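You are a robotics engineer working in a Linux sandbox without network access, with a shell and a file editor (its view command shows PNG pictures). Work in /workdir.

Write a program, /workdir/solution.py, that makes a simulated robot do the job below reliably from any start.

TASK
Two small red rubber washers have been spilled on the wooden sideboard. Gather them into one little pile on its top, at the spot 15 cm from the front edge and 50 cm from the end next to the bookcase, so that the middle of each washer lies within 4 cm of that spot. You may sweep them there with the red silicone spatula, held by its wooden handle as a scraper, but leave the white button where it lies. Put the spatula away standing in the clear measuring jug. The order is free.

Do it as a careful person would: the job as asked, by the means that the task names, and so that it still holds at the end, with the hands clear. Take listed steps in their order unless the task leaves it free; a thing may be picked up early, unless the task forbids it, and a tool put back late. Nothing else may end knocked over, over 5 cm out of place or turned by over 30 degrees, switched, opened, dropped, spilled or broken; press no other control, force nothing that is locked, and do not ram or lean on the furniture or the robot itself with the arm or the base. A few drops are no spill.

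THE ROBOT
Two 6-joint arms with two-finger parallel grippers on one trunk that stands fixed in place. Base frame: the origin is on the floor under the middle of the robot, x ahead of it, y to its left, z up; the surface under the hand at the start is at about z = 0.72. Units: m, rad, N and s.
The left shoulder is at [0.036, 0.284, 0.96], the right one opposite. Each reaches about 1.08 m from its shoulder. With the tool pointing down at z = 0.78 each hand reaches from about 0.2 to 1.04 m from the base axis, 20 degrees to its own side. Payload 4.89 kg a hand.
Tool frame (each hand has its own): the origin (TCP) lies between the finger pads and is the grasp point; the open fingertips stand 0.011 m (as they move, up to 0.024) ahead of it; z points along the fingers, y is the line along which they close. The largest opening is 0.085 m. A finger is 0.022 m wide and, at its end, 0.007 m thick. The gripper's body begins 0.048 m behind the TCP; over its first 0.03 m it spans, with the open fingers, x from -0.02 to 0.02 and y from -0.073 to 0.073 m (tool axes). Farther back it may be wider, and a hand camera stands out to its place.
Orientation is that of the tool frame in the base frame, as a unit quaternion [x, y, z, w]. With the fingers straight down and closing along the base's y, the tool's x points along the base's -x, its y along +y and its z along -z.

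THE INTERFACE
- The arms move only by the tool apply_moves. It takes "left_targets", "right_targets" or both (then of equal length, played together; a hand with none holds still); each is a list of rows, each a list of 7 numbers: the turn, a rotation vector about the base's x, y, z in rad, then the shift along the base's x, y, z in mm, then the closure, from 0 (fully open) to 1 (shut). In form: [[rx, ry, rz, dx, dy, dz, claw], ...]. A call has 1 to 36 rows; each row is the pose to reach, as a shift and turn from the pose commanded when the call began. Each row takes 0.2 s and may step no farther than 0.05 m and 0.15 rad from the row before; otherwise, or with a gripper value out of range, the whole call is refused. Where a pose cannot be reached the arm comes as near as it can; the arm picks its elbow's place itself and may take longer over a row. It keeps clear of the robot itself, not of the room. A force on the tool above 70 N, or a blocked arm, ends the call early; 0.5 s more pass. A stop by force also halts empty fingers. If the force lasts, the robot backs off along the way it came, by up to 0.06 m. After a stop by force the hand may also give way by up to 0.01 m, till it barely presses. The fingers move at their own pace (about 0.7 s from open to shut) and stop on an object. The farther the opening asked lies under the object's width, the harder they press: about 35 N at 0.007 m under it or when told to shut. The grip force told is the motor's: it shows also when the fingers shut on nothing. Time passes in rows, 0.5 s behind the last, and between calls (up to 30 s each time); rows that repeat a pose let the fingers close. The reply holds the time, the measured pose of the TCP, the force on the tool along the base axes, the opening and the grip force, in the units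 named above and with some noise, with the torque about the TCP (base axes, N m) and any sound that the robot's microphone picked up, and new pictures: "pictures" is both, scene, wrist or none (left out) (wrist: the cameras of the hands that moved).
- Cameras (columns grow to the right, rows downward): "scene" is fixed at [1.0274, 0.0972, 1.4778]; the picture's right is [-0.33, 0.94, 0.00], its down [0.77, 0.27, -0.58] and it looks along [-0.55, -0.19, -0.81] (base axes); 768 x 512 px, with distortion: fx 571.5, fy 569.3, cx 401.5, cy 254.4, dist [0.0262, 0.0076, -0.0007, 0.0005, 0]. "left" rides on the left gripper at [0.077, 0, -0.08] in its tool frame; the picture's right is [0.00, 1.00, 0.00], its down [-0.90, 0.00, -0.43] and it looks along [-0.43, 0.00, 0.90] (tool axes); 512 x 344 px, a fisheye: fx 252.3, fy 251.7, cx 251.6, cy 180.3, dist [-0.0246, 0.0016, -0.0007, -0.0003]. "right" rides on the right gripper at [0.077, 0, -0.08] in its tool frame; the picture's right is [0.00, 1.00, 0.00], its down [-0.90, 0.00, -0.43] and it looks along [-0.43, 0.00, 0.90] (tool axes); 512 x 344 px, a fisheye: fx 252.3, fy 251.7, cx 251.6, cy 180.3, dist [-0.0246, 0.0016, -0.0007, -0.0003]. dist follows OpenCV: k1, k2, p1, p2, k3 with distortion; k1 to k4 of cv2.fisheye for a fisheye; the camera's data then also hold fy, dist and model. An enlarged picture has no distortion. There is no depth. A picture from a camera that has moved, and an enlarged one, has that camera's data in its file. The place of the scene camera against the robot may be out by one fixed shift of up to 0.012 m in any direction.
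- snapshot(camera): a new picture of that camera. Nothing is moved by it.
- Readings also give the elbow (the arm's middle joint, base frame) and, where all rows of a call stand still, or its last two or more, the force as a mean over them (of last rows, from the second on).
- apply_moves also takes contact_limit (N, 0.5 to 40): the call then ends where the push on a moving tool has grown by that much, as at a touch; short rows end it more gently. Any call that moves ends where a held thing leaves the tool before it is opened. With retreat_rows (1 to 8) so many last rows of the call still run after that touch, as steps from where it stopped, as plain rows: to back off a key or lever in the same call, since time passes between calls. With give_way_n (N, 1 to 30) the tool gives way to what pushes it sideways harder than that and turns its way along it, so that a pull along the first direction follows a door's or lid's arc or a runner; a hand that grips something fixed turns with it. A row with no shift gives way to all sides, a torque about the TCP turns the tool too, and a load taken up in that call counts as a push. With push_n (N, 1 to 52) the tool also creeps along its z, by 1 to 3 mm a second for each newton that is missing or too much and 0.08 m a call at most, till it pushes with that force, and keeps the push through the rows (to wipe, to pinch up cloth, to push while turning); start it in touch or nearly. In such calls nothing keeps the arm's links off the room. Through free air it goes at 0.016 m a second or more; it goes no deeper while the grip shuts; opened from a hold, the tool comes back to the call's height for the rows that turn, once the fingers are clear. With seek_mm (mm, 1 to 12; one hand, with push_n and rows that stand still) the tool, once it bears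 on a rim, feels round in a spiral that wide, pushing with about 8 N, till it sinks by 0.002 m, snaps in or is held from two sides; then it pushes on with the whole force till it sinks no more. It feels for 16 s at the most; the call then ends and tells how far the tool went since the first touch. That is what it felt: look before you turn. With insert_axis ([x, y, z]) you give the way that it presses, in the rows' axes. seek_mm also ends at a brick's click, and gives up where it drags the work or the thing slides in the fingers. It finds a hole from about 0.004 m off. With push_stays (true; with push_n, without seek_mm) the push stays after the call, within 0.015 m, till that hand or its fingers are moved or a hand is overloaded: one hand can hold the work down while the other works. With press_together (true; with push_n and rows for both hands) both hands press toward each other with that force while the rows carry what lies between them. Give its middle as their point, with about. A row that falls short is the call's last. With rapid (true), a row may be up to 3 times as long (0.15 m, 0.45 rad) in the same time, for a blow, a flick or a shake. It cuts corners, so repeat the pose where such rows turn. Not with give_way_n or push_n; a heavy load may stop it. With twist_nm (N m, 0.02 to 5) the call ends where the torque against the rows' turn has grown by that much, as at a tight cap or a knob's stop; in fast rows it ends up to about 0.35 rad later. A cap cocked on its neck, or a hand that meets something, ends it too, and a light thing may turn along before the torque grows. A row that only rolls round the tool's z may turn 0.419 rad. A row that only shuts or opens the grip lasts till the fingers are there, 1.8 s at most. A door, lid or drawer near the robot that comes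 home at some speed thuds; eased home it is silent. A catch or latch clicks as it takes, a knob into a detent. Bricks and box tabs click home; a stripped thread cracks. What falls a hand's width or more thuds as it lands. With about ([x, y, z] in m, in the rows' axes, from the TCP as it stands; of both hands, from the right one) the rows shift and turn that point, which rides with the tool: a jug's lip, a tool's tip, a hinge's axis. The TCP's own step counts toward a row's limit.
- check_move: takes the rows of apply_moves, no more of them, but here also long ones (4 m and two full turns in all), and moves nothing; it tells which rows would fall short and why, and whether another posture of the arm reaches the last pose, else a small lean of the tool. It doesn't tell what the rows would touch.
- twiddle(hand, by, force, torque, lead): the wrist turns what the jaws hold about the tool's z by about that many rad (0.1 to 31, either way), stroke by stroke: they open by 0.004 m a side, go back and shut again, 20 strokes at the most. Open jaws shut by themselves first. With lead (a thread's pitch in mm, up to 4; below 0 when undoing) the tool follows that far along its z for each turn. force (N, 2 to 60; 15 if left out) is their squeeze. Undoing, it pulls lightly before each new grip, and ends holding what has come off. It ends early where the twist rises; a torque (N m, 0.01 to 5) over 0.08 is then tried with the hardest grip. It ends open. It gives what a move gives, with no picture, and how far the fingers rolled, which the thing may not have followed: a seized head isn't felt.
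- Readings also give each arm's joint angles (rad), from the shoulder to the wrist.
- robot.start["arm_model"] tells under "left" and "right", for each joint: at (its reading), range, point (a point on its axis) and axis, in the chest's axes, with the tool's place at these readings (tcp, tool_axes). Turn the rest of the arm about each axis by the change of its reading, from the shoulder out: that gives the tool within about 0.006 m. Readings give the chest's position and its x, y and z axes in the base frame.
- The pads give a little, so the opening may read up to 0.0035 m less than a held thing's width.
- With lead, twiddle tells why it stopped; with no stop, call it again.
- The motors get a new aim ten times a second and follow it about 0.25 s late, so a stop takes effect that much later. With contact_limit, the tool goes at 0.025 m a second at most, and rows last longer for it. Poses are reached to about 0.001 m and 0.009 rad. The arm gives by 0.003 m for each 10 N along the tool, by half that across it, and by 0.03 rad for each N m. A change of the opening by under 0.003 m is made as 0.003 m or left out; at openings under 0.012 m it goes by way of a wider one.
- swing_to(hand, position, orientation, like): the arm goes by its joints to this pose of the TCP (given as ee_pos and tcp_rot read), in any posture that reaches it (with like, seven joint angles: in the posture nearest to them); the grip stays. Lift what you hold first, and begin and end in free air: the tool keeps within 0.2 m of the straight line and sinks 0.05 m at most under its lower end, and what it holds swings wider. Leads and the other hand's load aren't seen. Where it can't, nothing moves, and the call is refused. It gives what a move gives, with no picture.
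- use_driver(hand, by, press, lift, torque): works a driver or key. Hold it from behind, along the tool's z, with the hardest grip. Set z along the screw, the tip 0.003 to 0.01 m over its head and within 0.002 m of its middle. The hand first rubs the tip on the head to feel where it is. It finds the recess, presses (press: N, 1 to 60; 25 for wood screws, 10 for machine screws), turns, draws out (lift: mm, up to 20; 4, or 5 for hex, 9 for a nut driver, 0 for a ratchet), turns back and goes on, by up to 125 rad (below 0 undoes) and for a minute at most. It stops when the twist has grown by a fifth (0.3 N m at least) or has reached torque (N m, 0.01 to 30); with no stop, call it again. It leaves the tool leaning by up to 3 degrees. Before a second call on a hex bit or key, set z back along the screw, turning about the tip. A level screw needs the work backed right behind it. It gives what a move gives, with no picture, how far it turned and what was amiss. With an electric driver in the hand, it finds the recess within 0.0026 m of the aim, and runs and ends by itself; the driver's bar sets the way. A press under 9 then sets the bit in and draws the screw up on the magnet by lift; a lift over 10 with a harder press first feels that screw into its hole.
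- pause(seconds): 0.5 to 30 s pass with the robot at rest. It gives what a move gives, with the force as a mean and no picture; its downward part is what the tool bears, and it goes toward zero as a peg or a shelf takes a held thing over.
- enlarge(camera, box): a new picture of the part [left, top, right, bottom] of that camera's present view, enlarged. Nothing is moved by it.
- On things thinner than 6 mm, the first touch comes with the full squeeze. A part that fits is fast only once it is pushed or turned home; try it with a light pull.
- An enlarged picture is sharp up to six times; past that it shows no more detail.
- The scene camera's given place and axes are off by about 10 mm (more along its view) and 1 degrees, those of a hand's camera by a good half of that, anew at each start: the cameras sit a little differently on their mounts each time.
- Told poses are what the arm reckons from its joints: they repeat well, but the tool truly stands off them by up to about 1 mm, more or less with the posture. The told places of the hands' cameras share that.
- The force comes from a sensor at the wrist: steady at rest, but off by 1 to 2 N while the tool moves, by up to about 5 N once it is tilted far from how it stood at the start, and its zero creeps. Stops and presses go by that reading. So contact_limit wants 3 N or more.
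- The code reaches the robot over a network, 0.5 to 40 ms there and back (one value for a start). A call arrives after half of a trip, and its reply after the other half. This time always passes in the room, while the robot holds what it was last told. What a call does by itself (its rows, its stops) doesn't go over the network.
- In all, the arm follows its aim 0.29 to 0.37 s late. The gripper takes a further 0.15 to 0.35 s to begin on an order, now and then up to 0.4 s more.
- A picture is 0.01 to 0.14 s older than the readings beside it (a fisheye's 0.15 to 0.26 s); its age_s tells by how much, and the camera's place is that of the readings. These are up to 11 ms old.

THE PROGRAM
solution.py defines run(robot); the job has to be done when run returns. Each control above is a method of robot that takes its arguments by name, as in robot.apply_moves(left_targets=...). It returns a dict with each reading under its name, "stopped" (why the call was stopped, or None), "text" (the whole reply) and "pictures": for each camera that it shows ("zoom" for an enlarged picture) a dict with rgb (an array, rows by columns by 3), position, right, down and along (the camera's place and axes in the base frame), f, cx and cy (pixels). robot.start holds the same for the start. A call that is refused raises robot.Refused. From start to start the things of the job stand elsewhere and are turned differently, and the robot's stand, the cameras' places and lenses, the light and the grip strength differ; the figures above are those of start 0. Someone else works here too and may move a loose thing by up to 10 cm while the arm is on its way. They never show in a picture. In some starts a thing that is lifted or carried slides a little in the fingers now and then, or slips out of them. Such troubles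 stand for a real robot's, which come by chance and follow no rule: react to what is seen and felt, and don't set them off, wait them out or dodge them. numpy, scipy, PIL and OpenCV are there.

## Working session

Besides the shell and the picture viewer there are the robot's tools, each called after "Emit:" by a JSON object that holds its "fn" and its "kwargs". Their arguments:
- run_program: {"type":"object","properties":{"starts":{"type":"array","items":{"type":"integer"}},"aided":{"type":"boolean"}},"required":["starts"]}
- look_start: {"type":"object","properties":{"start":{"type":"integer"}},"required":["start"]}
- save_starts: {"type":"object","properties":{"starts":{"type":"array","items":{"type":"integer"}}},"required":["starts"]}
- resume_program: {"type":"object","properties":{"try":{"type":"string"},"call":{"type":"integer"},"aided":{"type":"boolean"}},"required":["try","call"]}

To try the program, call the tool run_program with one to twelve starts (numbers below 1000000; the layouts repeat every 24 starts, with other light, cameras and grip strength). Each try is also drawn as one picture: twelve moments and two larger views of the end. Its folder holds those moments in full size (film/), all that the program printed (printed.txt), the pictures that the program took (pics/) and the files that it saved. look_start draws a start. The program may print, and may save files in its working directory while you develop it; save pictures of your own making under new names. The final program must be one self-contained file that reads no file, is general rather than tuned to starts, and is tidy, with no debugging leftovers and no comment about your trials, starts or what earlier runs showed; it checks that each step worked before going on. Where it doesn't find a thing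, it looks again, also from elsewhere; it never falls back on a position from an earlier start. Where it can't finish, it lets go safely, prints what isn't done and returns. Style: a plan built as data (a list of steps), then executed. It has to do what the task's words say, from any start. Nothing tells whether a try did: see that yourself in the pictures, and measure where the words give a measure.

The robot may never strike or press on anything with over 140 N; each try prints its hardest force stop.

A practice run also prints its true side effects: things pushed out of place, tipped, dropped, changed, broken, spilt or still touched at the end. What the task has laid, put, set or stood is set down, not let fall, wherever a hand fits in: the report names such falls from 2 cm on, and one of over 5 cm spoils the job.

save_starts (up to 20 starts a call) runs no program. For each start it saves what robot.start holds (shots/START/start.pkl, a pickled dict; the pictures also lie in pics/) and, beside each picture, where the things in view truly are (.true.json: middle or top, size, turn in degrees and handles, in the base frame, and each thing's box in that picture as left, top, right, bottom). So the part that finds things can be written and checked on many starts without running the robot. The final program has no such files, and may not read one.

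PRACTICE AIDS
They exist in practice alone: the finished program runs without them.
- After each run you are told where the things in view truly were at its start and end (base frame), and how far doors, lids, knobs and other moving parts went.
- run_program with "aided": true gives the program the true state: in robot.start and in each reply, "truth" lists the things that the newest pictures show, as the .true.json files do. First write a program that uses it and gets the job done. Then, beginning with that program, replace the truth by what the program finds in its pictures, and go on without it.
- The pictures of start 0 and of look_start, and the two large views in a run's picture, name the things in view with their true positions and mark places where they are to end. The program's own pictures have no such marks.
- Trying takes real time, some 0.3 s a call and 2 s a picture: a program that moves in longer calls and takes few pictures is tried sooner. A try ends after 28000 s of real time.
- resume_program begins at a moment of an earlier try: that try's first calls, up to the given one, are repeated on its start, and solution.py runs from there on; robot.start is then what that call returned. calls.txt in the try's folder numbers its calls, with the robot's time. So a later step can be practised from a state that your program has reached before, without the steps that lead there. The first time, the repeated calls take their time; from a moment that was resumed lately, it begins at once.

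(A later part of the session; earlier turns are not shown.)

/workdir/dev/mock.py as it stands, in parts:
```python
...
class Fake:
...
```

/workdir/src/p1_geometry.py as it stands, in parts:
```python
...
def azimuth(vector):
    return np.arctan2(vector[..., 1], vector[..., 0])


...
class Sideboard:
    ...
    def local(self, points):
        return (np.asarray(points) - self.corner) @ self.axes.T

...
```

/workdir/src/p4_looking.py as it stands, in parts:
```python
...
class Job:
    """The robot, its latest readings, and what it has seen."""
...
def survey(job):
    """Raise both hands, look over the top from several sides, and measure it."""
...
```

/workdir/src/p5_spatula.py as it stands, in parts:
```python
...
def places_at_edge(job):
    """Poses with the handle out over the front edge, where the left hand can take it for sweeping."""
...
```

```bash
cd /workdir && cat src/p6_sweep.py src/p7_plan.py; cat dev/mock.py dev/rec.py
```

```text
# ---------------------------------------------------------------------------- sweeping

# The blade skims just over the top with its tip ahead, like a scraper. A stroke may be made in
# several styles: the blade's tilt, the face that pushes, and how far behind the washer it comes down.
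Style = namedtuple('Style', 'tilt face behind cost')
STYLES = [Style(np.radians(tilt), face, behind, tilt_cost + face_cost + behind_cost)
          for tilt, tilt_cost in ((11, 0), (5, 0.05), (0, 0.14), (-8, 0.18))
          for face, face_cost in ((1, 0), (-1, 0.08))
          for behind, behind_cost in ((0.028, 0), (0.021, 0.05))]
SKIM, BLADE_HOVER, LONGEST_PUSH, BLADE_TO_WASHER, WASHERS_APART = 0.0007, 0.022, 0.1, 0.014, 0.026

Stroke = namedtuple('Stroke', 'cost style blade target')
Stroke.__doc__ = """A straight stroke: the blade's pose at its start, and where the washer is to go."""


def best_stroke(job, name, washer, target):
    """The best stroke from here to the target that the arm can make, or None."""
    hand, room, way = job.left, job.room, unit(level(target - washer))
    tilt, face, behind, cost = np.array(STYLES).T[..., None, None]
    part = np.linspace(0, 1, 4)[:, None]
    tips = level((1 - part) * (washer - behind * way) + part * (target - BLADE_TO_WASHER * way)) + TOP_Z * UP
    blades = pose_of(tips, face * way, np.sin(tilt) * way - np.cos(tilt) * UP)
    tools = shifted((blades @ np.linalg.inv(hand.hold))[:, :, None], np.array([0.001, BLADE_HOVER])[:, None] * UP)
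    cost = (cost.ravel() + 0.1 * np.array([job.stalls[style.tilt, style.face] for style in STYLES])
            + 0.04 + gap(washer, target) + 0.03 * room.exposure(blades).mean(1)
            + 0.1 * hand.arm.toil(hand.pose, tools[:, 0, 1]))
    cost[~hand.arm.reaches(tools).all((1, 2)) | (room.board.inset(tips[:, 0]) < 0.002)] = np.inf
    for index in np.argsort(cost)[:np.isfinite(cost).sum()]:
        if hand.room_left(tools[index, 0], (name,)).min() > 0 and hand.room_left(tools[index, 1:], (0, 1)).min() > 0:
            return Stroke(cost[index], STYLES[index], blades[index, 0], target)
    return None


def strokes_along(job, name, washer, target):
    """The strokes that take a washer straight to the target, or None."""
    line = np.linspace(washer, target, 30)
    if any(distance.min() < min(distance[0], WASHER_RADIUS + 0.008) - 1e-4 for obstacle, distance
           in job.room.distances(line).items() if obstacle in ('jug', 'metronome', 'button')):
        return None
    stops = np.linspace(washer, target, int(np.ceil(gap(washer, target) / LONGEST_PUSH)) + 1)
    strokes = list(itertools.takewhile(bool, (best_stroke(job, name, *part) for part in zip(stops, stops[1:]))))
    return strokes if len(strokes) == len(stops) - 1 else None


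def pushed_along(other, washer, targets):
    """Where the other washer ends when this one is swept straight to each target."""
    way = unit(level(targets - washer))
    ahead = np.sum((other - washer) * way, -1)
    aside = np.abs(np.cross(way, other - washer)[..., 2])
    front = gap(targets, washer) + np.sqrt(np.maximum(WASHERS_APART ** 2 - aside ** 2, 0))
    caught = (ahead > -0.03) & (aside < BLADE_HALF_WIDTH + 0.008)
    return other + np.where(caught, np.maximum(front - ahead, 0), 0)[..., None] * way


def plan_stroke(job, name):
    """The first stroke on the best way to the pile: straight, or round one corner."""
    room, washer = job.room, job.room.washers[name]
    spot, other = level(room.spot) + washer[2] * UP, room.washers.get(1 - name, washer + 1)
    radius, angle = grid((0.005, 0.01, 0.015, 0.02), np.radians(np.arange(0, 360, 30)))
    goals = spot + radius[:, None] * heading(angle)
    corners = top_cells(room.board, 0.02, WASHER_HEIGHT / 2).reshape(-1, 3)
    out, back = gap(corners, washer), gap(corners, spot)
    corners = corners[(room.board.inset(corners) > 0.045) & (out > 0.025) & (back > 0.04)
                      & (out + back < gap(washer, spot) + 0.3)]

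    def ways_from(start, count):
        """The best goals from this place, each with how untidy it leaves the pile."""
        moved = pushed_along(other, start, goals)
        partner = moved if gap(other, spot) < 0.06 else goals + WASHERS_APART * unit(level(other - spot))
        untidy = (gap(goals, spot) ** 2 + gap(partner, spot) ** 2) / 0.004 + 3 * gap(moved, other)
        untidy[gap(goals, start) < 0.006] = np.inf
        return [(untidy[index], goals[index]) for index in np.argsort(untidy)[:count]]

    ways = [(untidy, [washer, goal]) for untidy, goal in ways_from(washer, 12)]
    ways += [(untidy + 0.2 + 3 * gap(pushed_along(other, washer, corner), other), [washer, corner, goal])
             for corner in corners for untidy, goal in ways_from(corner, 2)]
    bounds = [extra + sum(0.04 * np.ceil(length / LONGEST_PUSH) + length for length in gap(way[1:], way[:-1]))
              for extra, way in ways]
    best, first, tries = np.inf, None, 0
    for index in np.argsort(bounds):
        if bounds[index] > best or tries > 15:
            break
        extra, way = ways[index]
        legs = list(itertools.takewhile(bool, (strokes_along(job, name, *leg) for leg in zip(way, way[1:]))))
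        cost = extra + sum(stroke.cost for leg in legs for stroke in leg)
        if len(legs) == len(way) - 1 and cost < best:
            best, first = cost, legs[0][0]._replace(target=way[1])
        tries += first is not None
    if first is None:
        raise Setback('no way was found to sweep a washer to the spot')
    return first


def set_blade_down(hand, blade):
    """Feel for the top, which also tells how far the spatula stands out of the fingers."""
    tools = shifted(blade @ np.linalg.inv(hand.hold), np.array([0.006, -0.015])[:, None] * UP)
    touched = hand.move(tools, (0.004, 0.001), limit=3)
    height = hand.tip[2] - TOP_Z
    if height > 0.012:
        raise Setback('the blade met something above the top')
    hand.hold = shifted(hand.hold, height * hand.hold[:3, 2])
    if not touched:
        raise Setback('the blade did not find the top')


def next_push(job, name, way, target):
    """The shifts of the blade and of the washer for a push on toward the target, or None."""
    hand, washer = job.left, job.room.washers[name]
    offset, remaining = level(washer - hand.tip), level(target - washer)
    in_front = 0 < offset @ way < 0.045 and abs(np.cross(way, offset)[2]) < 0.016
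    if not in_front or remaining @ way < max(0.9 * gap(washer, target), 0.005):
        return None
    advance = remaining / np.ceil(gap(washer, target) / LONGEST_PUSH)
    shift = advance + (offset @ way - BLADE_TO_WASHER) * way
    free = hand.room_left(shifted(hand.pose, np.linspace(0.2 * shift, shift, 5) + 0.002 * UP), (0, 1)).min() > -0.005
    return (shift, advance) if free else None


def strays(job):
    """The washers that are still to be swept, the nearest to the spot first."""
    room = job.room
    allowed = 0.027 if job.rounds[sweep] < 10 else SPOT_RADIUS - 0.008
    away = {name: gap(place, room.spot) for name, place in room.washers.items() if name not in room.missing}
    return sorted((name for name in away if away[name] > allowed), key=away.get)


def gathered(job):
    room = job.room
    return not room.missing & {0, 1} and all(gap(place, room.spot) < SPOT_RADIUS - 0.004
                                             for place in room.washers.values())


def sweep(job):
    """Set the blade down behind a washer, and push for as long as the washer is seen in front of it."""
    hand, room, name = job.left, job.room, strays(job)[0]
    stroke, start = plan_stroke(job, name), room.washers[name]
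    way = unit(level(stroke.target - start))
    job.stalls[stroke.style.tilt, stroke.style.face] += 1
    hand.travel(shifted(stroke.blade @ np.linalg.inv(hand.hold), BLADE_HOVER * UP))
    job.look(hand)
    if gap(room.washers[name], start) > 0.007 or not hand.holds_as_scraper():
        return
    set_blade_down(hand, stroke.blade)
    lift, seen, jammed = SKIM * UP, {name}, False
    while name in seen and not jammed and (push := next_push(job, name, way, stroke.target)):
        before = room.washers[name]
        jammed = hand.move(shifted(hand.pose, np.array([lift, lift + push[0]])), 0.005, limit=4)
        room.washers[name] = before + (0 if jammed else push[1])
        lift, seen = 0 * UP, job.look(hand)
        jammed |= gap(room.washers[name], before) < 0.003
    hand.move(shifted(hand.pose, np.array([0.002, BLADE_HOVER])[:, None] * UP - 0.008 * way), 0.012)
    if name not in seen:
        seen = job.look(hand)
    for _ in range(2):
        if name not in seen:
            seen = job.look_at(hand, room.washers[name])
    if gap(room.washers[name], start) > 0.3 * min(gap(start, stroke.target), LONGEST_PUSH):
        job.stalls.clear()
    job.expect(name, seen, 'a washer')


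# ---------------------------------------------------------------------------- putting the spatula away

JUG_LEAN = np.radians(20)


def ways_into_jug(job):
    """For each way to lean the spatula into the jug, best first: the tool's poses from above to the floor."""
    hand, foot = job.left, job.room.jug
    swing, face = grid(np.radians(np.arange(-180, 180, 15)), (-1, 1))
    away = heading(azimuth(foot - hand.arm.base) + swing)[:, None]
    part = np.linspace(0, 1, 5)[:, None]
    tips = foot + 0.02 * part * away + ((JUG_HEIGHT + 0.025) * (1 - part) + JUG_FLOOR * part) * UP
    axis = np.sin(JUG_LEAN) * away - np.cos(JUG_LEAN) * UP
    tools = pose_of(tips, face[:, None, None] * away, axis) @ np.linalg.inv(hand.hold)
    drawn_back = shifted(tools[:, -1], -0.1 * tools[:, -1, :3, 2])
    good = ((hand.room_left(tools, ('jug', 'sideboard')).min(1) > 0.005)
            & (hand.room_left(drawn_back, ('jug', 'sideboard')) > 0))
    cost = hand.arm.toil(hand.pose, tools[:, 0]) + 0.15 * hand.exposure(tools[:, 0])
    return tools[good][np.argsort(cost[good])]


def stand_in_jug(job):
    """Lean the spatula into the jug till it touches the floor, let go, and draw the hand back."""
    hand, room = job.left, job.room
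    ways, pile_stood = ways_into_jug(job), gathered(job)
    hand.travel(ways[:, 0])
    seen = job.look(hand)
    if 'jug' not in seen:
        job.expect('jug', job.look_at(hand, room.jug + JUG_WATER * UP, through=('jug',)), 'the jug')
        return
    ways = ways_into_jug(job)
    ways = ways[np.argsort(effort(ways[:, 0], hand.pose))]
    if len(ways) == 0 or effort(ways[0, 0], hand.pose) > 0.025 or gathered(job) < pile_stood:
        return
    above, floor = ways[0, 0], ways[0, -1]
    touched = hand.move([above, shifted(floor, 0.012 * UP), shifted(floor, -0.02 * UP)], (0.005, 0.005, 0.0015), limit=3)
    job.look(hand)
    stands = touched and hand.tip[2] < TOP_Z + 0.025 and gap(hand.tip, room.jug) < JUG_FOOT_RADIUS
    if not stands or gathered(job) < pile_stood:
        hand.move(above, 0.01)
        raise Setback('a washer has been moved' if stands else 'the blade did not come to the floor of the jug')
    hand.hold, room.stowed = None, True
    hand.open_to(HANDLE_OPENING)
    hand.move(shifted(hand.pose, -0.1 * hand.pose[:3, 2]), 0.012)
    job.expect('spatula', job.look_at(hand, room.jug + JUG_WATER * UP, through=('jug',)), 'the spatula')


def clear_hands(job):
    """Raise the hands out of the way, after a last look at the pile."""
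    try:
        if not job.left.is_parked():
            job.look_at(job.left, job.room.spot)
    finally:
        for hand in job.hands:
            hand.park()


def recover(job):
    """After a setback, open empty fingers and lift off whatever they were near."""
    for hand in job.hands:
        if hand.hold is None and hand.opening == 0:
            hand.open_to(HANDLE_OPENING)
        lifted = shifted(hand.pose, 0.03 * UP)
        if (job.room.surveyed and not hand.is_parked() and hand.arm.reaches(lifted)
                and hand.room_left(hand.pose[None])[0] < 0.012):
            hand.move(lifted, 0.012)


# ---------------------------------------------------------------------------- the plan

Step = namedtuple('Step', 'goal action ready done rounds')

PLAN = [
    Step('measure the sideboard', survey, rounds=3,
         ready=lambda job: True,
         done=lambda job: job.room.surveyed),
    Step('find the washers, the spatula and the jug', search, rounds=20,
         ready=lambda job: job.room.surveyed,
         done=lambda job: not job.room.missing),
    Step('take the spatula by its handle', take_spatula, rounds=18,
         ready=lambda job: not job.room.missing & {'spatula', 'jug'},
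         done=lambda job: job.left.holds_as_scraper() or job.room.stowed),
    Step('sweep the washers together at the spot', sweep, rounds=40,
         ready=lambda job: job.left.holds_as_scraper(),
         done=lambda job: not strays(job)),
    Step('stand the spatula in the jug', stand_in_jug, rounds=8,
         ready=lambda job: job.left.hold is not None,
         done=lambda job: job.room.stowed),
    Step('let go of the spatula', put_down, rounds=3,
         ready=lambda job: True,
         done=lambda job: not holder(job)),
    Step('clear the hands', clear_hands, rounds=3,
         ready=lambda job: job.room.surveyed and not holder(job),
         done=lambda job: all(hand.is_parked() for hand in job.hands)),
]


def next_step(job):
    """The first step that can be taken and isn't done, or None."""
    return next((step for step in PLAN if job.rounds[step.action] < step.rounds
                 and step.ready(job) and not step.done(job)), None)


def run(robot):
    job = Job(robot)
    while step := next_step(job):
        job.rounds[step.action] += 1
        try:
            step.action(job)
        except Setback as setback:
            print(f'Trying to {step.goal}: {setback}.')
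            with contextlib.suppress(Setback):
                recover(job)
    results = {'the washers lie at the spot': job.room.surveyed and gathered(job),
               'the spatula stands in the jug': job.room.stowed and 'spatula' not in job.room.missing,
               'the hands are clear': all(hand.is_parked() for hand in job.hands)}
    for result, holds in results.items():
        print('Done:' if holds else 'Not done:', result)
"""Kinematic stand-in for the robot, with perception replaced by the truth: tests the planners."""
exec(open('/workdir/dev/lib.py').read())
import traceback
JUGS={16:((0.831,-0.041),-28),17:((1.007,0.058),-152),18:((1.06,0.243),144),23:((0.936,0.154),34)}
class Fake:
    class Refused(Exception): pass
    def __init__(s,n,seed=None):
        s.start=pickle.load(open(f'/workdir/shots/{n}/start.pkl','rb')); s.d={k:v for k,v in s.start.items() if k!='pictures'}
        tr=truth(n); g=lambda k:[t for t in tr if t['name']==k]; s.board=b=true_board(n); f=lambda p,h=0:np.array([p[0],p[1],.72+h])
        s.washers={i:f(t['centre'],.002) for i,t in enumerate(g('tap washer'))}; s.button=f(g('coat button')[0]['centre'],.002); s.metronome=f(g('metronome')[0]['centre'])
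        j=(g('water jug')[0]['top'],g('water jug')[0]['yaw']) if g('water jug') else JUGS[n]; s.jug,s.jug_handle=f(j[0]),np.radians(j[1])
        t=g('silicone spatula')[0]; a=np.radians(t['yaw']); s.spatula=lying(f(t['centre'])+(.133-BLADE_MIDDLE)*heading(a),a)
        s.pose={h:tp(s.d,h) for h in HANDS}; s.held=None; s.stowed=False; s.clock=s.hold_time=s.risk=0; s.t0=time.process_time(); s.calls=0; s.looks=0; s.events=[]; s.rng=np.random.default_rng(seed or 0)
        if seed:
            what=s.rng.choice(['spatula','jug','w0','w1'])
            for _ in range(200):
                sh=s.rng.uniform(.04,.1)*heading(s.rng.uniform(0,7)); R=Room(); R.board=b; R.surveyed=True
                for k in('button','metronome','jug','jug_handle','spatula'): setattr(R,k,getattr(s,k))
                R.washers=dict(s.washers)
                if what=='spatula': new=turned(shifted(s.spatula,sh),s.rng.uniform(-.4,.4)); B=placed(new,spatula_balls()); ig='spatula'
                elif what=='jug': new=s.jug+sh; B=np.array([[*(new+.02*UP),.05],[*(new+.08*UP+.06*heading(s.jug_handle)),.05]]); ig='jug'
                else: ig=int(what[1]); new=s.washers[ig]+sh; B=np.array([[*new,.012]])
                if R.clearances(B,(ig,'sideboard')).min()>.005 and (b.inset(B[:,:3])-B[:,3]).min()>.01 and (what!='jug' or gap(new,b.at(*SPOT))>.11):
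                    if ig in(0,1): s.washers[ig]=new
                    else: setattr(s,what,new)
                    s.events.append(f'moved {what} {(b.axes@sh)[:2].round(2)}'); break
    def apply_moves(s,contact_limit=None,**k):
        (key,rows),=k.items(); h=key[:-8]; A=s.pose[h]; stopped=None; prev=np.zeros(6); s.calls+=1; s.tick(.5+time.process_time()-s.t0); assert len(rows)<=36
        for r in np.array(rows):
            if np.linalg.norm(r[3:6]-prev[3:])>50 or (Rotation.from_rotvec(r[:3])*Rotation.from_rotvec(prev[:3]).inv()).magnitude()>.15: raise s.Refused('step')
            prev=r[:6]; T=np.eye(4); T[:3,:3]=Rotation.from_rotvec(r[:3]).as_matrix()@A[:3,:3]; T[:3,3]=A[:3,3]+r[3:6]/1000; s.tick(.2)
            if s.held and s.held[0]==h:
                S=T@s.held[1]; old=s.spatula
                if abs(S[2,2])>.8 and s.board.inset(S[:3,3])>0:
                    floor=.72+(JUG_FLOOR if gap(S[:3,3],s.jug)<.04 else 0)
                    if S[2,3]<floor-1e-5: assert contact_limit,'rammed'; T[2,3]+=floor-S[2,3]; S=T@s.held[1]; stopped='touch'
                    if S[2,3]<.723 and gap(S[:3,3],old[:3,3])>1e-4:
                        e=unit(level(S[:3,3]-old[:3,3]))
                        for i in (0,1):
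                            w=s.washers[i]; a=(w-S[:3,3])@e
                            if 0<a<.014 and abs(np.cross(e,w-S[:3,3])[2])<.028: s.washers[i]=w+(.014-a)*(e+np.cross(UP,e)*s.rng.normal(0,.2))+e*(s.rng.random()<.03)*.018
                            o=s.washers[1-i]-s.washers[i]
                            if np.linalg.norm(o)<.024: s.washers[1-i]=s.washers[i]+.024*unit(o)
                s.spatula=S
            s.pose[h]=T
            if stopped: break
        c=rows[-1][6]; w=.085*(1-c)
        if c==1:
            if not s.held:
                H=np.linalg.inv(s.pose[h])@s.spatula; tw=np.arcsin(H[1,2])
                if abs(tw)>.05: p=carry(s.pose[h],PAD_MIDDLE[None])[0]; L=gap(p,s.spatula[:3,3]); ax=unit(level(s.spatula[:3,2]-H[1,2]*s.pose[h][:3,1])); s.spatula=lying(p+(L-BLADE_MIDDLE)*ax,azimuth(ax)); s.events.append('tw%.0f'%np.degrees(tw))
                H=np.linalg.inv(s.pose[h])@s.spatula; s.held=(h,H); s.events.append(f'{h[0]}:a{np.degrees(np.arctan2(H[0,2],H[2,2])):.0f},L{np.linalg.norm(H[:3,3]-PAD_MIDDLE):.3f}')
            w=.017 if np.linalg.norm(s.held[1][:3,3])>.1 else .054
        elif s.held and s.held[0]==h:
            s.held=None; s.stowed=abs(s.spatula[2,2])>.8
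            s.events.append('jug' if s.stowed else 'laid %s %.0f'%(s.board.local(s.spatula[:3,3])[:2].round(2),np.degrees(np.arctan2(s.spatula[:3,2]@s.board.along,s.spatula[:3,2]@s.board.backward))))
        s.d.update({h+'_ee_pos':s.pose[h][:3,3].copy(),h+'_tcp_rot':Rotation.from_matrix(s.pose[h][:3,:3]).as_quat(),h+'_grip_width':w,'stopped':stopped})
        s.t0=time.process_time(); return dict(s.d)
    def tick(s,dt):
        s.clock+=dt
        if s.held:
            R=Room(); R.board=s.board; R.metronome=s.metronome; s.hold_time+=dt
            if gap(s.spatula[:3,3],s.jug)>.04: s.risk+=dt*R.exposure(s.spatula)
def _note(job,views):
    s,r=job.robot,job.room; s.looks+=1; s.tick(1.5)
    for k in('button','metronome','jug','jug_handle'): setattr(r,k,getattr(s,k))
    r.washers={i:w+level(s.rng.normal(0,.001,3)) for i,w in s.washers.items()}; r.stowed=s.stowed; r.missing=set()
    if not s.held: r.spatula=s.spatula if s.stowed else turned(shifted(s.spatula,level(s.rng.normal(0,.001,3))),s.rng.normal(0,.005))
    return {0,1,'jug','spatula'}
Job.view=lambda job,*a:job
Job.note=_note
find_hold=lambda job,tool,L:job.robot.held[1]
rough_sideboard=lambda v:v[0].robot.board
find_end=fit_edges=lambda v,b:b
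calibrate=lambda *a:None
_sb=set_blade_down
def set_blade_down(hand,blade):
    f=sys._getframe(1); st=f.f_locals['stroke'].style
    hand.job.robot.events.append('%d%s%s'%(round(np.degrees(st.tilt)),'fb'[int(st.face<0)],'*'*int(st.behind<.025))); return _sb(hand,blade)
if __name__=='__main__':
    import io
    for a in sys.argv[1:]:
        n,seed=(list(map(int,a.split(':')))+[None])[:2]; F=Fake(n,seed); t=time.time(); out=io.StringIO()
        try:
            with contextlib.redirect_stdout(out): run(F)
        except Exception: print([(f.name,f.lineno) for f in traceback.extract_tb(sys.exc_info()[2])],repr(sys.exc_info()[1]))
        msgs=Counter(l for l in out.getvalue().splitlines() if not l.startswith('Done'))
        print(a,'%.0fs hold %.0f risk %.0f %dc %dl cpu %.0f|'%(F.clock,F.hold_time,F.risk,F.calls,F.looks,time.time()-t),' '.join(F.events),'|',[round(1000*gap(w,F.board.at(*SPOT))) for w in F.washers.values()],dict(msgs) or '',flush=True)


import pickle as _pickle, copy as _copy, sys as _sys
class _Recorder:
    def __init__(self, robot):
        self._robot, self.start, self.Refused, self.log = robot, robot.start, robot.Refused, [('start', {}, self._pack(robot.start))]
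    def _pack(self, r):
        r = dict(r); r.pop('text', None)
        r['pictures'] = {c: dict(p, rgb=cv2.imencode('.png', p['rgb'])[1]) for c, p in (r.get('pictures') or {}).items()}
        f, stack = _sys._getframe(2), []
        while f and f.f_code.co_name != 'run':
            stack.append(f.f_code.co_name)
            if f.f_code.co_name == 'call': job = f.f_locals['self']; r['state'] = _copy.deepcopy(dict({k: v for k, v in vars(job.room).items() if k != 'board'}, board=job.room.board and vars(job.room.board), errors=job.errors, holds=[h.hold for h in job.hands]))
            f = f.f_back
        r['stack'] = [n for n in stack[::-1] if n not in ('call', '_play', '_find_way', 'view')]
        return r
    def __getattr__(self, name):
        def call(**k):
            r = getattr(self._robot, name)(**k); self.log.append((name, k, self._pack(r))); return r
        return call
_run = run
def run(robot):
    rec = _Recorder(robot)
    try:
        _run(rec)
    finally:
        _pickle.dump(rec.log, open('log.pkl', 'wb'))
```

```bash
cd /workdir && cat src/p2_vision.py
```

```text
# ---------------------------------------------------------------------------- pictures

# Weights on the logarithms of red, green and blue; none but LIGHT depends on the brightness.
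RED = np.array([1.0, -2.0, 1.0])
GREY = np.array([-1.0, 0.0, 1.0])
GREEN = np.array([-1.0, 1.0, 0.0])
LIGHT = np.full(3, 1 / 3)
WHITE = 0.5 * GREY + 0.5 * LIGHT


def mean_seen(values, axis=None, least=1):
    """The mean of the values that were seen, with at least so many counted."""
    return np.nansum(values, axis) / np.maximum(np.isfinite(values).sum(axis), least)


def smooth(image, kernel):
    """The image averaged under a kernel; NaN where less than half of that was seen."""
    kernel = (kernel / kernel.sum()).astype(np.float32)
    seen = cv2.filter2D(np.isfinite(image).astype(np.float32), -1, kernel)
    total = cv2.filter2D(np.nan_to_num(image).astype(np.float32), -1, kernel)
    return np.where(seen > 0.5, total / np.maximum(seen, 0.5), np.nan)


def ring(inner, outer, cell):
    """A kernel that covers the cells between two radii."""
    span = np.arange(-int(outer / cell), int(outer / cell) + 1) * cell
    radius = np.hypot(span[:, None], span)
    return ((radius >= inner) & (radius <= outer)).astype(np.float32)


def peaks(image, floor, apart, most):
    """Indices of the highest local maxima above the floor."""
    image = np.nan_to_num(image, nan=-np.inf)
    found = np.argwhere((image == ndimage.maximum_filter(image, apart)) & (image > floor))
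    return [tuple(index) for index in sorted(found, key=lambda i: -image[tuple(i)])[:most]]


def climb(score, start, steps, halvings):
    """Pattern search for the parameters with the highest score; gives them and that score."""
    moves = np.array(sorted(itertools.product((-1, 0, 1), repeat=len(steps)), key=np.count_nonzero))
    best = np.asarray(start, float)
    for halving in range(halvings + 1):
        for _ in range(8):
            trials = best + moves * np.multiply(steps, 0.5 ** halving)
            scores = score(trials)
            best = trials[np.argmax(scores)]
            if np.argmax(scores) == 0:
                break
    return best, scores.max()


class View:
    """One picture in logarithmic colour, with the robot's own body blanked out."""

    def __init__(self, camera, picture, errors, body):
        self.camera, self.picture, self.errors = camera, picture, errors
        self.fisheye = picture.get('model') == 'fisheye'
        rgb = cv2.GaussianBlur(picture['rgb'].astype(np.float32), (0, 0), 0.6)
        self.colour = np.log(rgb + 5)
        self.colour[self._blanked(body)] = np.nan

    def _blanked(self, body):
        mask = np.zeros(self.colour.shape[:2], np.uint8)
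        sight = body[:, :3] - self.position
        distance = np.linalg.norm(sight, axis=1)
        ahead = (sight @ self.picture['along'] > 0.01) & (distance > body[:, 3] + 0.02)
        circle = heading(np.linspace(0, 2 * np.pi, 14, endpoint=False))
        for ball, direction in zip(body[ahead], unit(sight[ahead])):
            rim = carry(pose_of(ball[:3], self.picture['right'], direction), 1.2 * ball[3] * circle)
            pixels = self.project(rim)
            pixels = pixels[np.isfinite(pixels[:, 0])].astype(np.int32)
            if len(pixels) > 2:
                cv2.fillConvexPoly(mask, cv2.convexHull(pixels), 1)
        if self.fisheye:
            rows, columns = np.indices(mask.shape)
            off_centre = np.hypot(columns - self.picture['cx'], rows - self.picture['cy'])
            mask[off_centre > 0.99 * self.picture['f']] = 1
        return mask > 0

    def frame(self, error=None):
        """The camera's place and axes, corrected by its mounting error (a turn and a shift)."""
        error = self.errors[self.camera] if error is None else error
        axes = np.column_stack([self.picture[name] for name in ('right', 'down', 'along')])
        return (self.picture['position'] + axes @ error[3:],
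                axes @ Rotation.from_rotvec(error[:3]).as_matrix())

    @property
    def position(self):
        return self.frame()[0]

    def project(self, points, error=None):
        position, axes = self.frame(error)
        x, y, z = np.moveaxis((points - position) @ axes, -1, 0)
        k = self.picture['dist']
        if self.fisheye:
            radius = np.hypot(x, y) + 1e-12
            angle = np.arctan2(radius, z)
            scale = np.where(angle < 1.5, angle * np.polyval([*k[::-1], 1], angle ** 2) / radius, np.nan)
            a, b = x * scale, y * scale
        else:
            z = np.where(z > 0.4 * np.hypot(x, y), z, np.nan)
            x, y = x / z, y / z
            square = x * x + y * y
            scale = np.polyval([k[4], k[1], k[0], 1], square)
            a = x * scale + 2 * k[2] * x * y + k[3] * (square + 2 * x * x)
            b = y * scale + 2 * k[3] * x * y + k[2] * (square + 2 * y * y)
        return np.stack([self.picture['cx'] + self.picture['f'] * a,
                         self.picture['cy'] + self.picture['fy'] * b], -1)

    def colour_at(self, pixels):
        """The colour at these pixels; NaN where it is blanked or outside the picture."""
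        flat = np.nan_to_num(pixels, nan=-9).astype(np.float32).reshape(-1, pixels.shape[-2], 2)
        colour = cv2.remap(self.colour, flat, None, cv2.INTER_LINEAR, borderValue=(np.nan,) * 3)
        return colour.reshape(pixels.shape[:-1] + (3,))

    def sample(self, points):
        return self.colour_at(self.project(points))

    def grain(self, point):
        """About how much of the top one pixel covers at this point."""
        sight = self.position - point
        return np.linalg.norm(sight) ** 1.5 / np.sqrt(max(sight[2], 0.02)) / self.picture['f']

    def contrast(self, outline, weights, width):
        """Inside minus outside at each point of closed outline(s), within so many pixels of it."""
        pixels = self.project(outline)
        tangent = np.roll(pixels, -1, -2) - np.roll(pixels, 1, -2)
        normal = tangent[..., ::-1] * [1, -1] / (np.linalg.norm(tangent, axis=-1, keepdims=True) + 1e-9)
        middle = mean_seen(pixels, -2)[..., None, :]
        normal *= np.sign(np.nansum(normal * (pixels - middle), (-1, -2), keepdims=True))
        steps = [self.colour_at(pixels - offset * normal) - self.colour_at(pixels + offset * normal)
                 for offset in width * np.array([1 / 3, 2 / 3, 1])]
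        return np.sum(np.mean(steps, 0) * weights, -1)


def top_cells(board, cell, height=0.0, border=0.0):
    """A grid of points over the part of the top that the arms can reach."""
    return board.at(np.arange(-border, 1.25, cell)[:, None],
                    np.arange(-border, board.depth + border, cell), height)


def wood_colour(view, board):
    """The colour of the bare top in this view."""
    colour = view.sample(top_cells(board, 0.01)).reshape(-1, 3)
    brown = colour[colour @ GREEN < -0.2]
    return np.median(brown, 0) if len(brown) else np.full(3, np.nan)


# ---------------------------------------------------------------------------- finding the sideboard

def rough_sideboard(views):
    """The top's bearing and back edge, from where brown wood meets the pale wall."""
    angles, distances = np.radians(np.arange(-80, 81.0)), np.arange(0.5, 1.4, 0.008)
    across, votes = np.arange(-1.3, 1.3, 0.02), np.zeros((len(angles), len(distances)))
    for row, backward in zip(votes, heading(angles)):
        cells = Sideboard([0, 0, TOP_Z], backward, 0).at(across, distances[:, None])
        for view in views:
            green = view.sample(cells) @ GREEN
            meets = (green[:-4] < -0.22) & (green[4:] > -0.1)
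            row[2:-2] += meets.sum(1)
    votes = ndimage.uniform_filter(votes, 3)
    best = np.unravel_index(np.argmax(votes), votes.shape)
    if votes[best] < 15:
        raise Setback('the sideboard was not found')
    backward, depth = heading(angles[best[0]]), 0.45
    return Sideboard(TOP_Z * UP + (distances[best[1]] - depth) * backward, backward, depth)


def edge_strength(views, lines, normal, width):
    """For each line of points, how clearly the colour steps across it in all the views."""
    total = 0
    for view in views:
        step = view.sample(lines + width * normal) - view.sample(lines - width * normal)
        near = np.array([view.grain(point) < 0.004 for point in lines[len(lines) // 2]])
        step = np.clip(step, -0.25, 0.25) * near[:, None]
        total = total + np.sqrt(np.linalg.norm(np.nansum(step, -2), axis=-1) / step.shape[-2])
    return total


def find_end(views, board):
    """The board with its corner moved to the end on the robot's right, by the bookcase.

    That is the one edge that runs across the whole depth of the top in every view.
    """
    offsets = np.arange(-0.7, 0.5, 0.001)
    lines = board.at(offsets[:, None], np.linspace(0.03, board.depth - 0.03, 50))
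    strength = 0
    for view in views:
        step = view.sample(lines + 0.004 * board.along) - view.sample(lines - 0.004 * board.along)
        size = ndimage.maximum_filter1d(np.nan_to_num(np.linalg.norm(step, axis=-1)), 9, 0)
        throughout = np.percentile(size, 25, 1)
        throughout = np.clip(throughout - ndimage.median_filter(throughout, 81), 0, 0.2)
        strength = strength + ndimage.gaussian_filter1d(throughout, 12 if view.fisheye else 25)
    if strength.max() < 0.08:
        raise Setback('the end of the sideboard was not found')
    return Sideboard(board.at(offsets[np.argmax(strength)], 0), board.backward, board.depth)


def fit_edges(views, board):
    """The board turned to its back edge, and moved to its front edge and its end."""
    u = np.linspace(0.05, 1.0, 120)

    def back(trials):
        lines = board.at(u, board.depth + trials[:, :1] + trials[:, 1:] * (u - 0.5))
        return sum(edge_strength(views, lines, board.backward, width) for width in (0.002, 0.006))

    starts = np.column_stack(grid(np.arange(-0.04, 0.04, 0.004), np.arange(-0.06, 0.06, 0.01)))
    (offset, slope), _ = climb(back, starts[np.argmax(back(starts))], (0.002, 0.005), 3)
    backward = unit(board.backward - slope * board.along)
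    rear = Sideboard(board.at(0, board.depth + offset - 0.5 * slope), backward, 0)
    depths = np.arange(0.36, 0.54, 0.0005)
    depth = depths[np.argmax(edge_strength(views, rear.at(u, -depths[:, None]), backward, 0.002))]
    ends = np.arange(-0.03, 0.03, 0.0005)
    lines = rear.at(ends[:, None], -np.linspace(0.02, depth - 0.02, 60))
    end = ends[np.argmax(edge_strength(views, lines, rear.along, 0.002))]
    return Sideboard(rear.at(end, -depth), backward, depth)


# ---------------------------------------------------------------------------- finding the things

def find_discs(view, board, weights, border=0.0):
    """Washer-sized round things that stand out from the top in this colour, clearest first."""
    cell = 0.002
    cells = top_cells(board, cell, WASHER_HEIGHT / 2, border + 0.02)
    image = view.sample(cells) @ weights
    response = smooth(image, ring(0.005, 0.011, cell)) - smooth(image, ring(0.014, 0.019, cell))
    circle = heading(np.linspace(0, 2 * np.pi, 24, endpoint=False))
    found = []
    for index in peaks(response, 0.15, 9, 12):
        def score(shifts, centre=cells[index]):
            middles = centre + np.pad(shifts, ((0, 0), (0, 1)))
            rims = middles[:, None] + WASHER_RADIUS * circle
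            return mean_seen(np.clip(view.contrast(rims, weights, 2.0), 0, 0.8), -1, 20)

        place = cells[index] + np.append(climb(score, (0, 0), (0.001, 0.001), 3)[0], 0)
        inner, outer = (view.sample(place + radius * circle) @ weights for radius in (0.0085, 0.017))
        if (np.isfinite(inner).all() and np.isfinite(outer).mean() > 0.7
                and board.inset(place) > -border and view.grain(place) < 0.005):
            clearness = np.percentile(inner, 15) - np.nanpercentile(outer, 75)
            if clearness > 0.15:
                found.append((clearness, place))
    return [place for _, place in sorted(found, key=lambda item: -item[0])]


def find_blade(view, board, border=0.0):
    """The middle of the blade where it lies on the top, or None."""
    cell = 0.002
    cells = top_cells(board, cell, SPATULA_THICKNESS / 2, border + 0.03)
    red = (view.sample(cells) - wood_colour(view, board)) @ RED
    solid = cv2.morphologyEx((red > 0.35).astype(np.uint8), cv2.MORPH_OPEN,
                             ring(0, 0.016, cell).astype(np.uint8))
    labels, count = ndimage.label(solid)
    blobs = [labels == label for label in range(1, count + 1)]
    blobs = [blob for blob in blobs
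             if 0.002 < blob.sum() * cell ** 2 < 0.009 and np.median(red[blob]) > 0.55]
    return cells[max(blobs, key=lambda blob: red[blob].mean())].mean(0) if blobs else None


def spatula_outline():
    """The outline in the spatula's frame, and for each of its points whether it is the blade's."""
    corners = np.array([(0, 0), (0.014, 0.0013), (0.0245, 0.0045), (0.027, 0.009), (0.027, 0.077),
                        (0.013, 0.102), (0.0075, 0.105), (0.009, 0.258), (0.005, 0.265), (0, 0.266)])
    run = np.append(0, np.cumsum(np.linalg.norm(np.diff(corners, axis=0), axis=1)))
    stations = np.arange(0.002, run[-1], 0.004)
    y, s = (np.interp(stations, run, column) for column in corners.T)
    y, s = np.append(y, -y[::-1]), np.append(s, s[::-1])
    return np.column_stack([0 * y, y, -s]), s < BLADE_LENGTH


def spatula_match(views, poses, width, handle=True):
    """How well the spatula's outline at these poses fits the pictures, from 0 to 1."""
    outline, blade = spatula_outline()
    weights = np.where(blade[:, None], RED / 0.7, (LIGHT - 0.3 * RED) / 0.4)
    used = blade | handle
    fits = np.stack([np.clip(view.contrast(carry(poses, outline), weights, width), -0.2, 1)[..., used]
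                     for view in views])
    return mean_seen(fits, (0, -1), 0.7 * used.sum())


def lying(middle, angle):
    """Pose(s) of the spatula flat on the top with its blade's middle here, pointing this way."""
    tip = level(middle + BLADE_MIDDLE * heading(angle)) + (TOP_Z + SPATULA_THICKNESS / 2) * UP
    return pose_of(tip, UP, heading(angle))


def find_spatula(views, board, last=None):
    """The spatula's pose where it lies on the top, or None; its last pose is tried too."""
    middles = [find_blade(view, board) for view in views]
    if last is not None:
        middles.append(last[:3, 3] - BLADE_MIDDLE * last[:3, 2])
    found = []
    for middle in middles:
        if middle is None or any(gap(middle, seen) < 0.01 for _, _, seen in found):
            continue
        angles = np.radians(np.arange(0, 360, 2.0))
        best = np.append(middle[:2], angles[np.argmax(spatula_match(views, lying(middle, angles), 6))])
        for width, step in ((5, 0.004), (2, 0.001)):
            best, match = climb(lambda trials: spatula_match(views, lying(trials, trials[:, 2]), width),
                                best, (step, step, 8 * step), 2)
        found.append((match, lying(best, best[2]), middle))
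    match, pose, _ = max(found, key=lambda item: item[0], default=(0, None, None))
    return pose if match > 0.35 else None


def hold_of(angle, length, aside=0.0):
    """Pose(s) of the spatula in the tool frame, pinched so far from its tip and swung by this angle."""
    angle, length, aside = np.broadcast_arrays(angle, length, aside)
    axis = np.stack([np.sin(angle), aside / length, np.cos(angle)], -1)
    face = np.stack([np.cos(angle), 0 * angle, -np.sin(angle)], -1)
    return pose_of(PAD_MIDDLE + length[..., None] * axis, face, axis)


def held_length(hold):
    return np.linalg.norm(hold[:3, 3] - PAD_MIDDLE)


def find_hold(view, tool, length):
    """The held spatula's pose in the tool frame, from the blade's outline, or None.

    The picture tells little about the length, which is kept unless another one fits clearly better.
    """
    def score(trials, width):
        match = spatula_match([view], tool @ hold_of(*trials.T), width, handle=False)
        return match - 8 * np.abs(trials[:, 1] - length)

    starts = np.column_stack(grid(np.radians(np.arange(-15, 55, 1.5)), length, np.arange(-2, 3) * 0.005))
    best = starts[np.argmax(score(starts, 6))]
    best, match = climb(lambda trials: score(trials, 2), best, (0.01, 0.008, 0.002), 4)
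    return hold_of(*best) if match > 0.25 else None


def silhouette(view, corners):
    """Points all round the outline that a convex body with these corners shows to the camera."""
    facing = pose_of(view.position, view.picture['right'], corners.mean(0) - view.position)
    seen = carry(np.linalg.inv(facing), corners)
    hull = cv2.convexHull((seen[:, :2] / seen[:, 2:]).astype(np.float32), returnPoints=False).ravel()
    loop = corners[np.append(hull, hull[0])]
    run = np.append(0, np.cumsum(np.linalg.norm(np.diff(loop, axis=0), axis=1)))
    stations = np.linspace(0, run[-1], 90, endpoint=False)
    return np.column_stack([np.interp(stations, run, column) for column in loop.T])


Solid = namedtuple('Solid', 'corners weights core')
Solid.__doc__ = """A convex thing: its corners round its foot's middle, the colour in which it stands
out (scaled to about 1), and (height, radius) of some discs that lie inside it."""


def jug_corners(height):
    """Points round the jug's foot, and round its wall at this height."""
    circle = heading(np.linspace(0, 2 * np.pi, 36, endpoint=False))
    radius = np.interp(height, (0, JUG_HEIGHT), (JUG_FOOT_RADIUS, JUG_RIM_RADIUS))
    return np.vstack([JUG_FOOT_RADIUS * circle, radius * circle + height * UP])


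def jug_solid():
    """The part with the water in it, which shows better than the clear wall above it."""
    return Solid(jug_corners(JUG_WATER), GREY / 0.25, ((0.02, 0.04), (0.05, 0.04), (0.10, 0.04)))


def metronome_solid(board):
    square = np.array([(1, 1, 0), (1, -1, 0), (-1, -1, 0), (-1, 1, 0)]) @ board.axes
    corners = np.vstack([METRONOME_HALF_FOOT * square, METRONOME_HALF_TOP * square + METRONOME_HEIGHT * UP])
    return Solid(corners, -LIGHT / 0.5, ((0.01, 0.045), (0.07, 0.035), (0.14, 0.02)))


def fit_solid(views, solid, foot, stages=((7, 0.008), (3, 0.002))):
    """The foot's place near this one where the outline fits best, and how well, from 0 to 1."""
    match = 0
    for width, step in stages:
        outlines = [silhouette(view, foot + solid.corners) for view in views]

        def score(shifts):
            shifts = np.pad(shifts, ((0, 0), (0, 1)))[:, None]
            fits = [np.clip(view.contrast(outline + shifts, solid.weights, width), -0.3, 1)
                    for view, outline in zip(views, outlines)]
            return mean_seen(np.stack(fits), (0, -1), 70)

        shift, match = climb(score, (0, 0), (step, step), 2)
        foot = foot + np.append(shift, 0)
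    return foot, match


def find_solid(views, board, solid, near=None):
    """The best place for the thing on the top, or near this place, and how well it fits there."""
    cell, layers = 0.006, []
    for view in views:
        wood = wood_colour(view, board)
        for height, radius in solid.core:
            colour = (view.sample(top_cells(board, cell, height)) - wood) @ solid.weights
            layers.append(smooth(np.clip(colour, -1, 2), ring(0, radius, cell)))
    cells = top_cells(board, cell)
    filled = mean_seen(np.sqrt(np.maximum(layers, 0)), 0, len(solid.core))
    filled[board.inset(cells) < 0.035] = 0
    if near is not None:
        filled[gap(cells, near) > MOVED_AT_MOST] = 0
    fits = [fit_solid(views, solid, cells[index]) for index in peaks(filled, 0.3, 11, 6)]
    return max(fits, key=lambda fit: fit[1], default=(None, 0))


def jug_handle_line(foot, angle):
    """Points down the middle of the jug's handle when it points this way."""
    radius = np.array([0.072, 0.085, 0.097, 0.100, 0.100, 0.100, 0.100])
    height = np.array([0.125, 0.125, 0.118, 0.100, 0.080, 0.062, 0.045])
    return foot + radius[:, None] * heading(angle)[..., None, :] + height[:, None] * UP


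def find_jug_handle(views, foot):
    """The way that the jug's handle points, or None where the pictures don't tell."""
    angles = np.radians(np.arange(0, 360, 3.0))
    lines, body, standing_out = jug_handle_line(foot, angles), jug_corners(JUG_HEIGHT) + foot, []
    for view in views:
        rim = view.project(silhouette(view, body))
        rim = cv2.convexHull(np.nan_to_num(rim).astype(np.float32))
        pixels = view.project(lines)
        free = [[cv2.pointPolygonTest(rim, tuple(p), True) < -2 for p in line] for line in pixels.tolist()]
        grey = np.where(free, view.colour_at(pixels) @ GREY, np.nan)
        beside = np.fmax(np.roll(grey, 4, 0), np.roll(grey, -4, 0))
        standing_out.append(np.clip(grey - beside, -0.05, 0.15))
    score = ndimage.uniform_filter1d(mean_seen(np.stack(standing_out), (0, -1), 10), 3, mode='wrap')
    best = np.argmax(score)
    others = score[np.cos(angles - angles[best]) < 0.9]
    return angles[best] if score[best] > max(0.025, 1.6 * others.max()) else None


def red_in_jug(view, board, foot):
    """How red the reddest part of the jug's inside looks, or NaN where the view doesn't show it."""
    radius, angle, height = grid((0, 0.012, 0.024), np.radians(np.arange(0, 360, 30)), (0.02, 0.05, 0.08))
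    inside = view.sample(foot + radius[:, None] * heading(angle) + height[:, None] * UP)
    red = (inside - wood_colour(view, board)) @ RED
    return np.nanpercentile(red, 85) if np.isfinite(red).mean() > 0.7 else np.nan


def cluster(sightings, radius):
    """Groups of (view, place) sightings that lie together, the largest group first."""
    groups = []
    for view, place in sorted(sightings, key=lambda item: item[0].grain(item[1])):
        for group in groups:
            if gap(group[0][1], place) < radius and all(view is not other for other, _ in group):
                group.append((view, place))
                break
        else:
            groups.append([(view, place)])
    return sorted(groups, key=len, reverse=True)


def calibrate(views, board, errors):
    """Work out the cameras' mounting errors from the washers, the button and the blade."""
    def marks(view):
        blade = find_blade(view, board, 0.02)
        return {'washer': find_discs(view, board, RED, 0.02), 'button': find_discs(view, board, WHITE),
                'blade': [] if blade is None else [blade]}

    seen = {view: marks(view) for view in views}
    near = [view for view in views if view.camera != 'scene']
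    tracks = []
    for kind in ('washer', 'button', 'blade'):
        groups = cluster([(view, place) for view in near for place in seen[view][kind]], 0.03)
        tracks += [(kind, group) for group in groups if len(group) > 2]
    if not tracks:
        raise Setback('too little was seen to calibrate the cameras')
    for view in set(views) - set(near):
        pairs = [(group, place, place - group[0][1]) for kind, group in tracks for place in seen[view][kind]
                 if gap(place, group[0][1]) < 0.08]
        agreeing = [[pair for pair in pairs if gap(pair[2], shift) < 0.022] for _, _, shift in pairs]
        for group, place, _ in max(agreeing, key=len, default=[]):
            group.append((view, place))
    sightings = [(index, view, view.project(place), 1.5 if kind == 'blade' else 0.4)
                 for index, (kind, group) in enumerate(tracks) for view, place in group]
    heights = [group[0][1][2] for _, group in tracks]
    spread = np.concatenate([np.repeat((0.015, 0.012) if camera == 'scene' else (0.008, 0.005), 3)
                             for camera in errors])

    def residuals(values):
        trial = dict(zip(errors, values[:len(spread)].reshape(-1, 6)))
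        places = np.column_stack([values[len(spread):].reshape(-1, 2), heights])
        misses = [(view.project(places[index], trial[view.camera]) - pixel) / noise
                  for index, view, pixel, noise in sightings]
        return np.concatenate(misses + [values[:len(spread)] / spread])

    values = np.concatenate(list(errors.values()) + [group[0][1][:2] for _, group in tracks])
    for loss in ('soft_l1', 'cauchy'):
        values = least_squares(residuals, values, loss=loss, f_scale=2.0, x_scale=0.01).x
    errors.update(zip(list(errors), values[:len(spread)].reshape(-1, 6)))
```

```bash
cd /workdir && cat dev/lib.py dev/dbg_route.py dev/ed.py && cat > /tmp/d1.py <<'EOF'
import sys
sys.argv=['x']
__name__='m'
exec(open('/workdir/dev/mock.py').read())
F=Fake(0,2); print(F.events)
b=F.board
L=lambda p:b.local(p)[:2].round(3)
print('washers',[L(w) for w in F.washers.values()],'jug',L(F.jug),np.degrees(F.jug_handle-azimuth(b.along)),'button',L(F.button),'spat',L(F.spatula[:3,3]),np.degrees(np.arctan2(F.spatula[:3,2]@b.along,F.spatula[:3,2]@b.backward)))
job=Job(F); survey(job)
edge=places_at_edge(job)
for p in edge: print(L(p[:3,3]),np.degrees(np.arctan2(p[:3,2]@b.along,p[:3,2]@b.backward)).round())
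print(b.local(job.left.arm.base),b.local(job.right.arm.base))
EOF
OMP_NUM_THREADS=1 python /tmp/d1.py
```

```text
import pickle,json,time,glob,sys
DEBUG=0
for _f in sorted(glob.glob('/workdir/src/p*.py')): exec(compile(open(_f).read(),_f,'exec'))
def tp(d,h):
    T=np.eye(4); T[:3,:3]=Rotation.from_quat(d[h+'_tcp_rot']).as_matrix(); T[:3,3]=d[h+'_ee_pos']; return T
def truth(s):
    T={}
    for c in ['scene','left','right']:
        for t in json.load(open(f'/workdir/shots/{s%24}/pics/000_{c}.true.json'))['things']: T[(t['name'],tuple(t.get('centre',t.get('top'))))]=t
    return list(T.values())
def true_board(s):
    m=[t for t in truth(s) if t['name']=='metronome'][0]; a=np.radians(m['yaw']); U=-heading(a); V=np.array([U[1],-U[0],0])
    return Sideboard(np.array(m['centre'][:2]+[0.72])-0.18*U-0.219*V,V,0.445)
def load_log(run):
    log=pickle.load(open(f'/workdir/runs/{run}/log.pkl','rb'))
    for _,_,r in log:
        for p in r['pictures'].values(): p['rgb']=cv2.imdecode(p['rgb'],cv2.IMREAD_COLOR)
    return log
def views_of(log,errors):
    out=[]; d={}
    for i,(n,k,r) in enumerate(log):
        d.update(r)
        if r['pictures']:
            body=np.vstack([Arm(h,log[0][2]).balls(tp(d,h),d[h+'_grip_width']) for h in HANDS])
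            for c,p in r['pictures'].items():
                v=View(c,p,errors,body); v.call=i; v.reply=dict(d); out.append(v)
    return out
def new_errors(): return {c:np.zeros(6) for c in('left','right','scene')}
def all_truth(log):
    T={}
    for _,_,r in log:
        for t in r.get('truth') or []: T[(t['name'],tuple(t.get('centre',t.get('top'))))]=t
    return list(T.values())
def sheet(ims,cols,path='/tmp/a.png',size=None):
    size=size or ims[0].shape[1::-1]; ims=[cv2.resize(i,size,interpolation=cv2.INTER_AREA) for i in ims]
    ims+= [ims[0]*0]*(-len(ims)%cols)
    cv2.imwrite(path,np.vstack([np.hstack(ims[i:i+cols]) for i in range(0,len(ims),cols)])[...,::-1])
exec(open('/workdir/dev/mock.py').read().split("if __name__")[0])
np.set_printoptions(legacy='1.25',suppress=True,linewidth=200,precision=3)
_r=Hand._find_way
def fw(self,poses):
    try: return _r(self,poses)
    except Setback:
        poses=np.reshape(poses,(-1,4,4)); b=self.job.room.board; names=[*self.job.room.distances(np.zeros((1,3))),'arm']
        print('no way',len(poses),[f.name for f in traceback.extract_stack()][-4:-1])
        for P in [self.pose,*poses[:3]]:
            c=self.clearances(P[None])[0]; print(' tcp',b.local(P[:3,3]),'z',b.axes@P[:3,2],'roll %.2f'%self.arm.roll(P),self.arm.reaches(P),{n:round(1000*x) for n,x in zip(names,c) if x<.02})
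        if len(poses):
          W=self.arm.way(self.pose,poses[0],self.pivot,.012,.05); C=self.clearances(W); print('direct reach',''.join('01'[int(x)] for x in self.arm.reaches(W)),{n:round(1000*x) for n,x in zip(names,C.min(0)) if x<.02}); print(self.arm.roll(W)[::8])
        sys.exit()
Hand._find_way=fw
n,seed=(list(map(int,sys.argv[1].split(':')))+[None])[:2]; run(Fake(n,seed))
import re
def sub(path, old, new, count=1):
    s=open(path).read(); assert s.count(old)>=1,(path,old[:60]); open(path,'w').write(s.replace(old,new,count))
def between(path, a, b, new):
    s=open(path).read(); i=s.index(a); j=s.index(b,i) if b else len(s); open(path,'w').write(s[:i]+new+s[j:])
['moved w1 [0.01 0.06]']
washers [array([0.362, 0.09 ]), array([0.482, 0.139])] jug [0.601 0.081] 1.9999999999999964 button [0.315 0.299] spat [0.417 0.262] -77.0
[0.07  0.138] -36.0
[0.245 0.138] -36.0
[0.274 0.156] -27.0
[0.415 0.177] -9.0
[0.406 0.169] -18.0
[0.399 0.156] -27.0
[0.395 0.138] -36.0
[0.76  0.177] 9.0
[0.75 0.18] 0.0
[0.785 0.177] 9.0
[0.74  0.177] -9.0
[0.775 0.18 ] 0.0
[0.81  0.177] 9.0
[0.731 0.169] -18.0
[0.765 0.177] -9.0
[0.8  0.18] 0.0
[0.835 0.177] 9.0
[0.724 0.156] -27.0
[0.756 0.169] -18.0
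[0.79  0.177] -9.0
[0.825 0.18 ] 0.0
[0.86  0.177] 9.0
[0.894 0.169] 18.0
[0.72  0.138] -36.0
[0.749 0.156] -27.0
[0.781 0.169] -18.0
[0.815 0.177] -9.0
[0.85 0.18] 0.0
[0.885 0.177] 9.0
[0.919 0.169] 18.0
[0.745 0.138] -36.0
[0.774 0.156] -27.0
[0.806 0.169] -18.0
[0.84  0.177] -9.0
[0.875 0.18 ] 0.0
[0.91  0.177] 9.0
[0.944 0.169] 18.0
[0.77  0.138] -36.0
[0.799 0.156] -27.0
[0.831 0.169] -18.0
[0.865 0.177] -9.0
[0.9  0.18] 0.0
[0.935 0.177] 9.0
[0.969 0.169] 18.0
[0.795 0.138] -36.0
[0.824 0.156] -27.0
[0.856 0.169] -18.0
[0.89  0.177] -9.0
[0.925 0.18 ] 0.0
[0.96  0.177] 9.0
[0.994 0.169] 18.0
[0.82  0.138] -36.0
[0.849 0.156] -27.0
[0.881 0.169] -18.0
[0.915 0.177] -9.0
[0.95 0.18] 0.0
[0.985 0.177] 9.0
[1.019 0.169] 18.0
[0.845 0.138] -36.0
[0.874 0.156] -27.0
[0.906 0.169] -18.0
[0.94  0.177] -9.0
[0.975 0.18 ] 0.0
[1.01  0.177] 9.0
[1.044 0.169] 18.0
[ 0.43972032 -0.70511785  0.24      ] [-0.15424938 -0.11114816  0.24      ]
```

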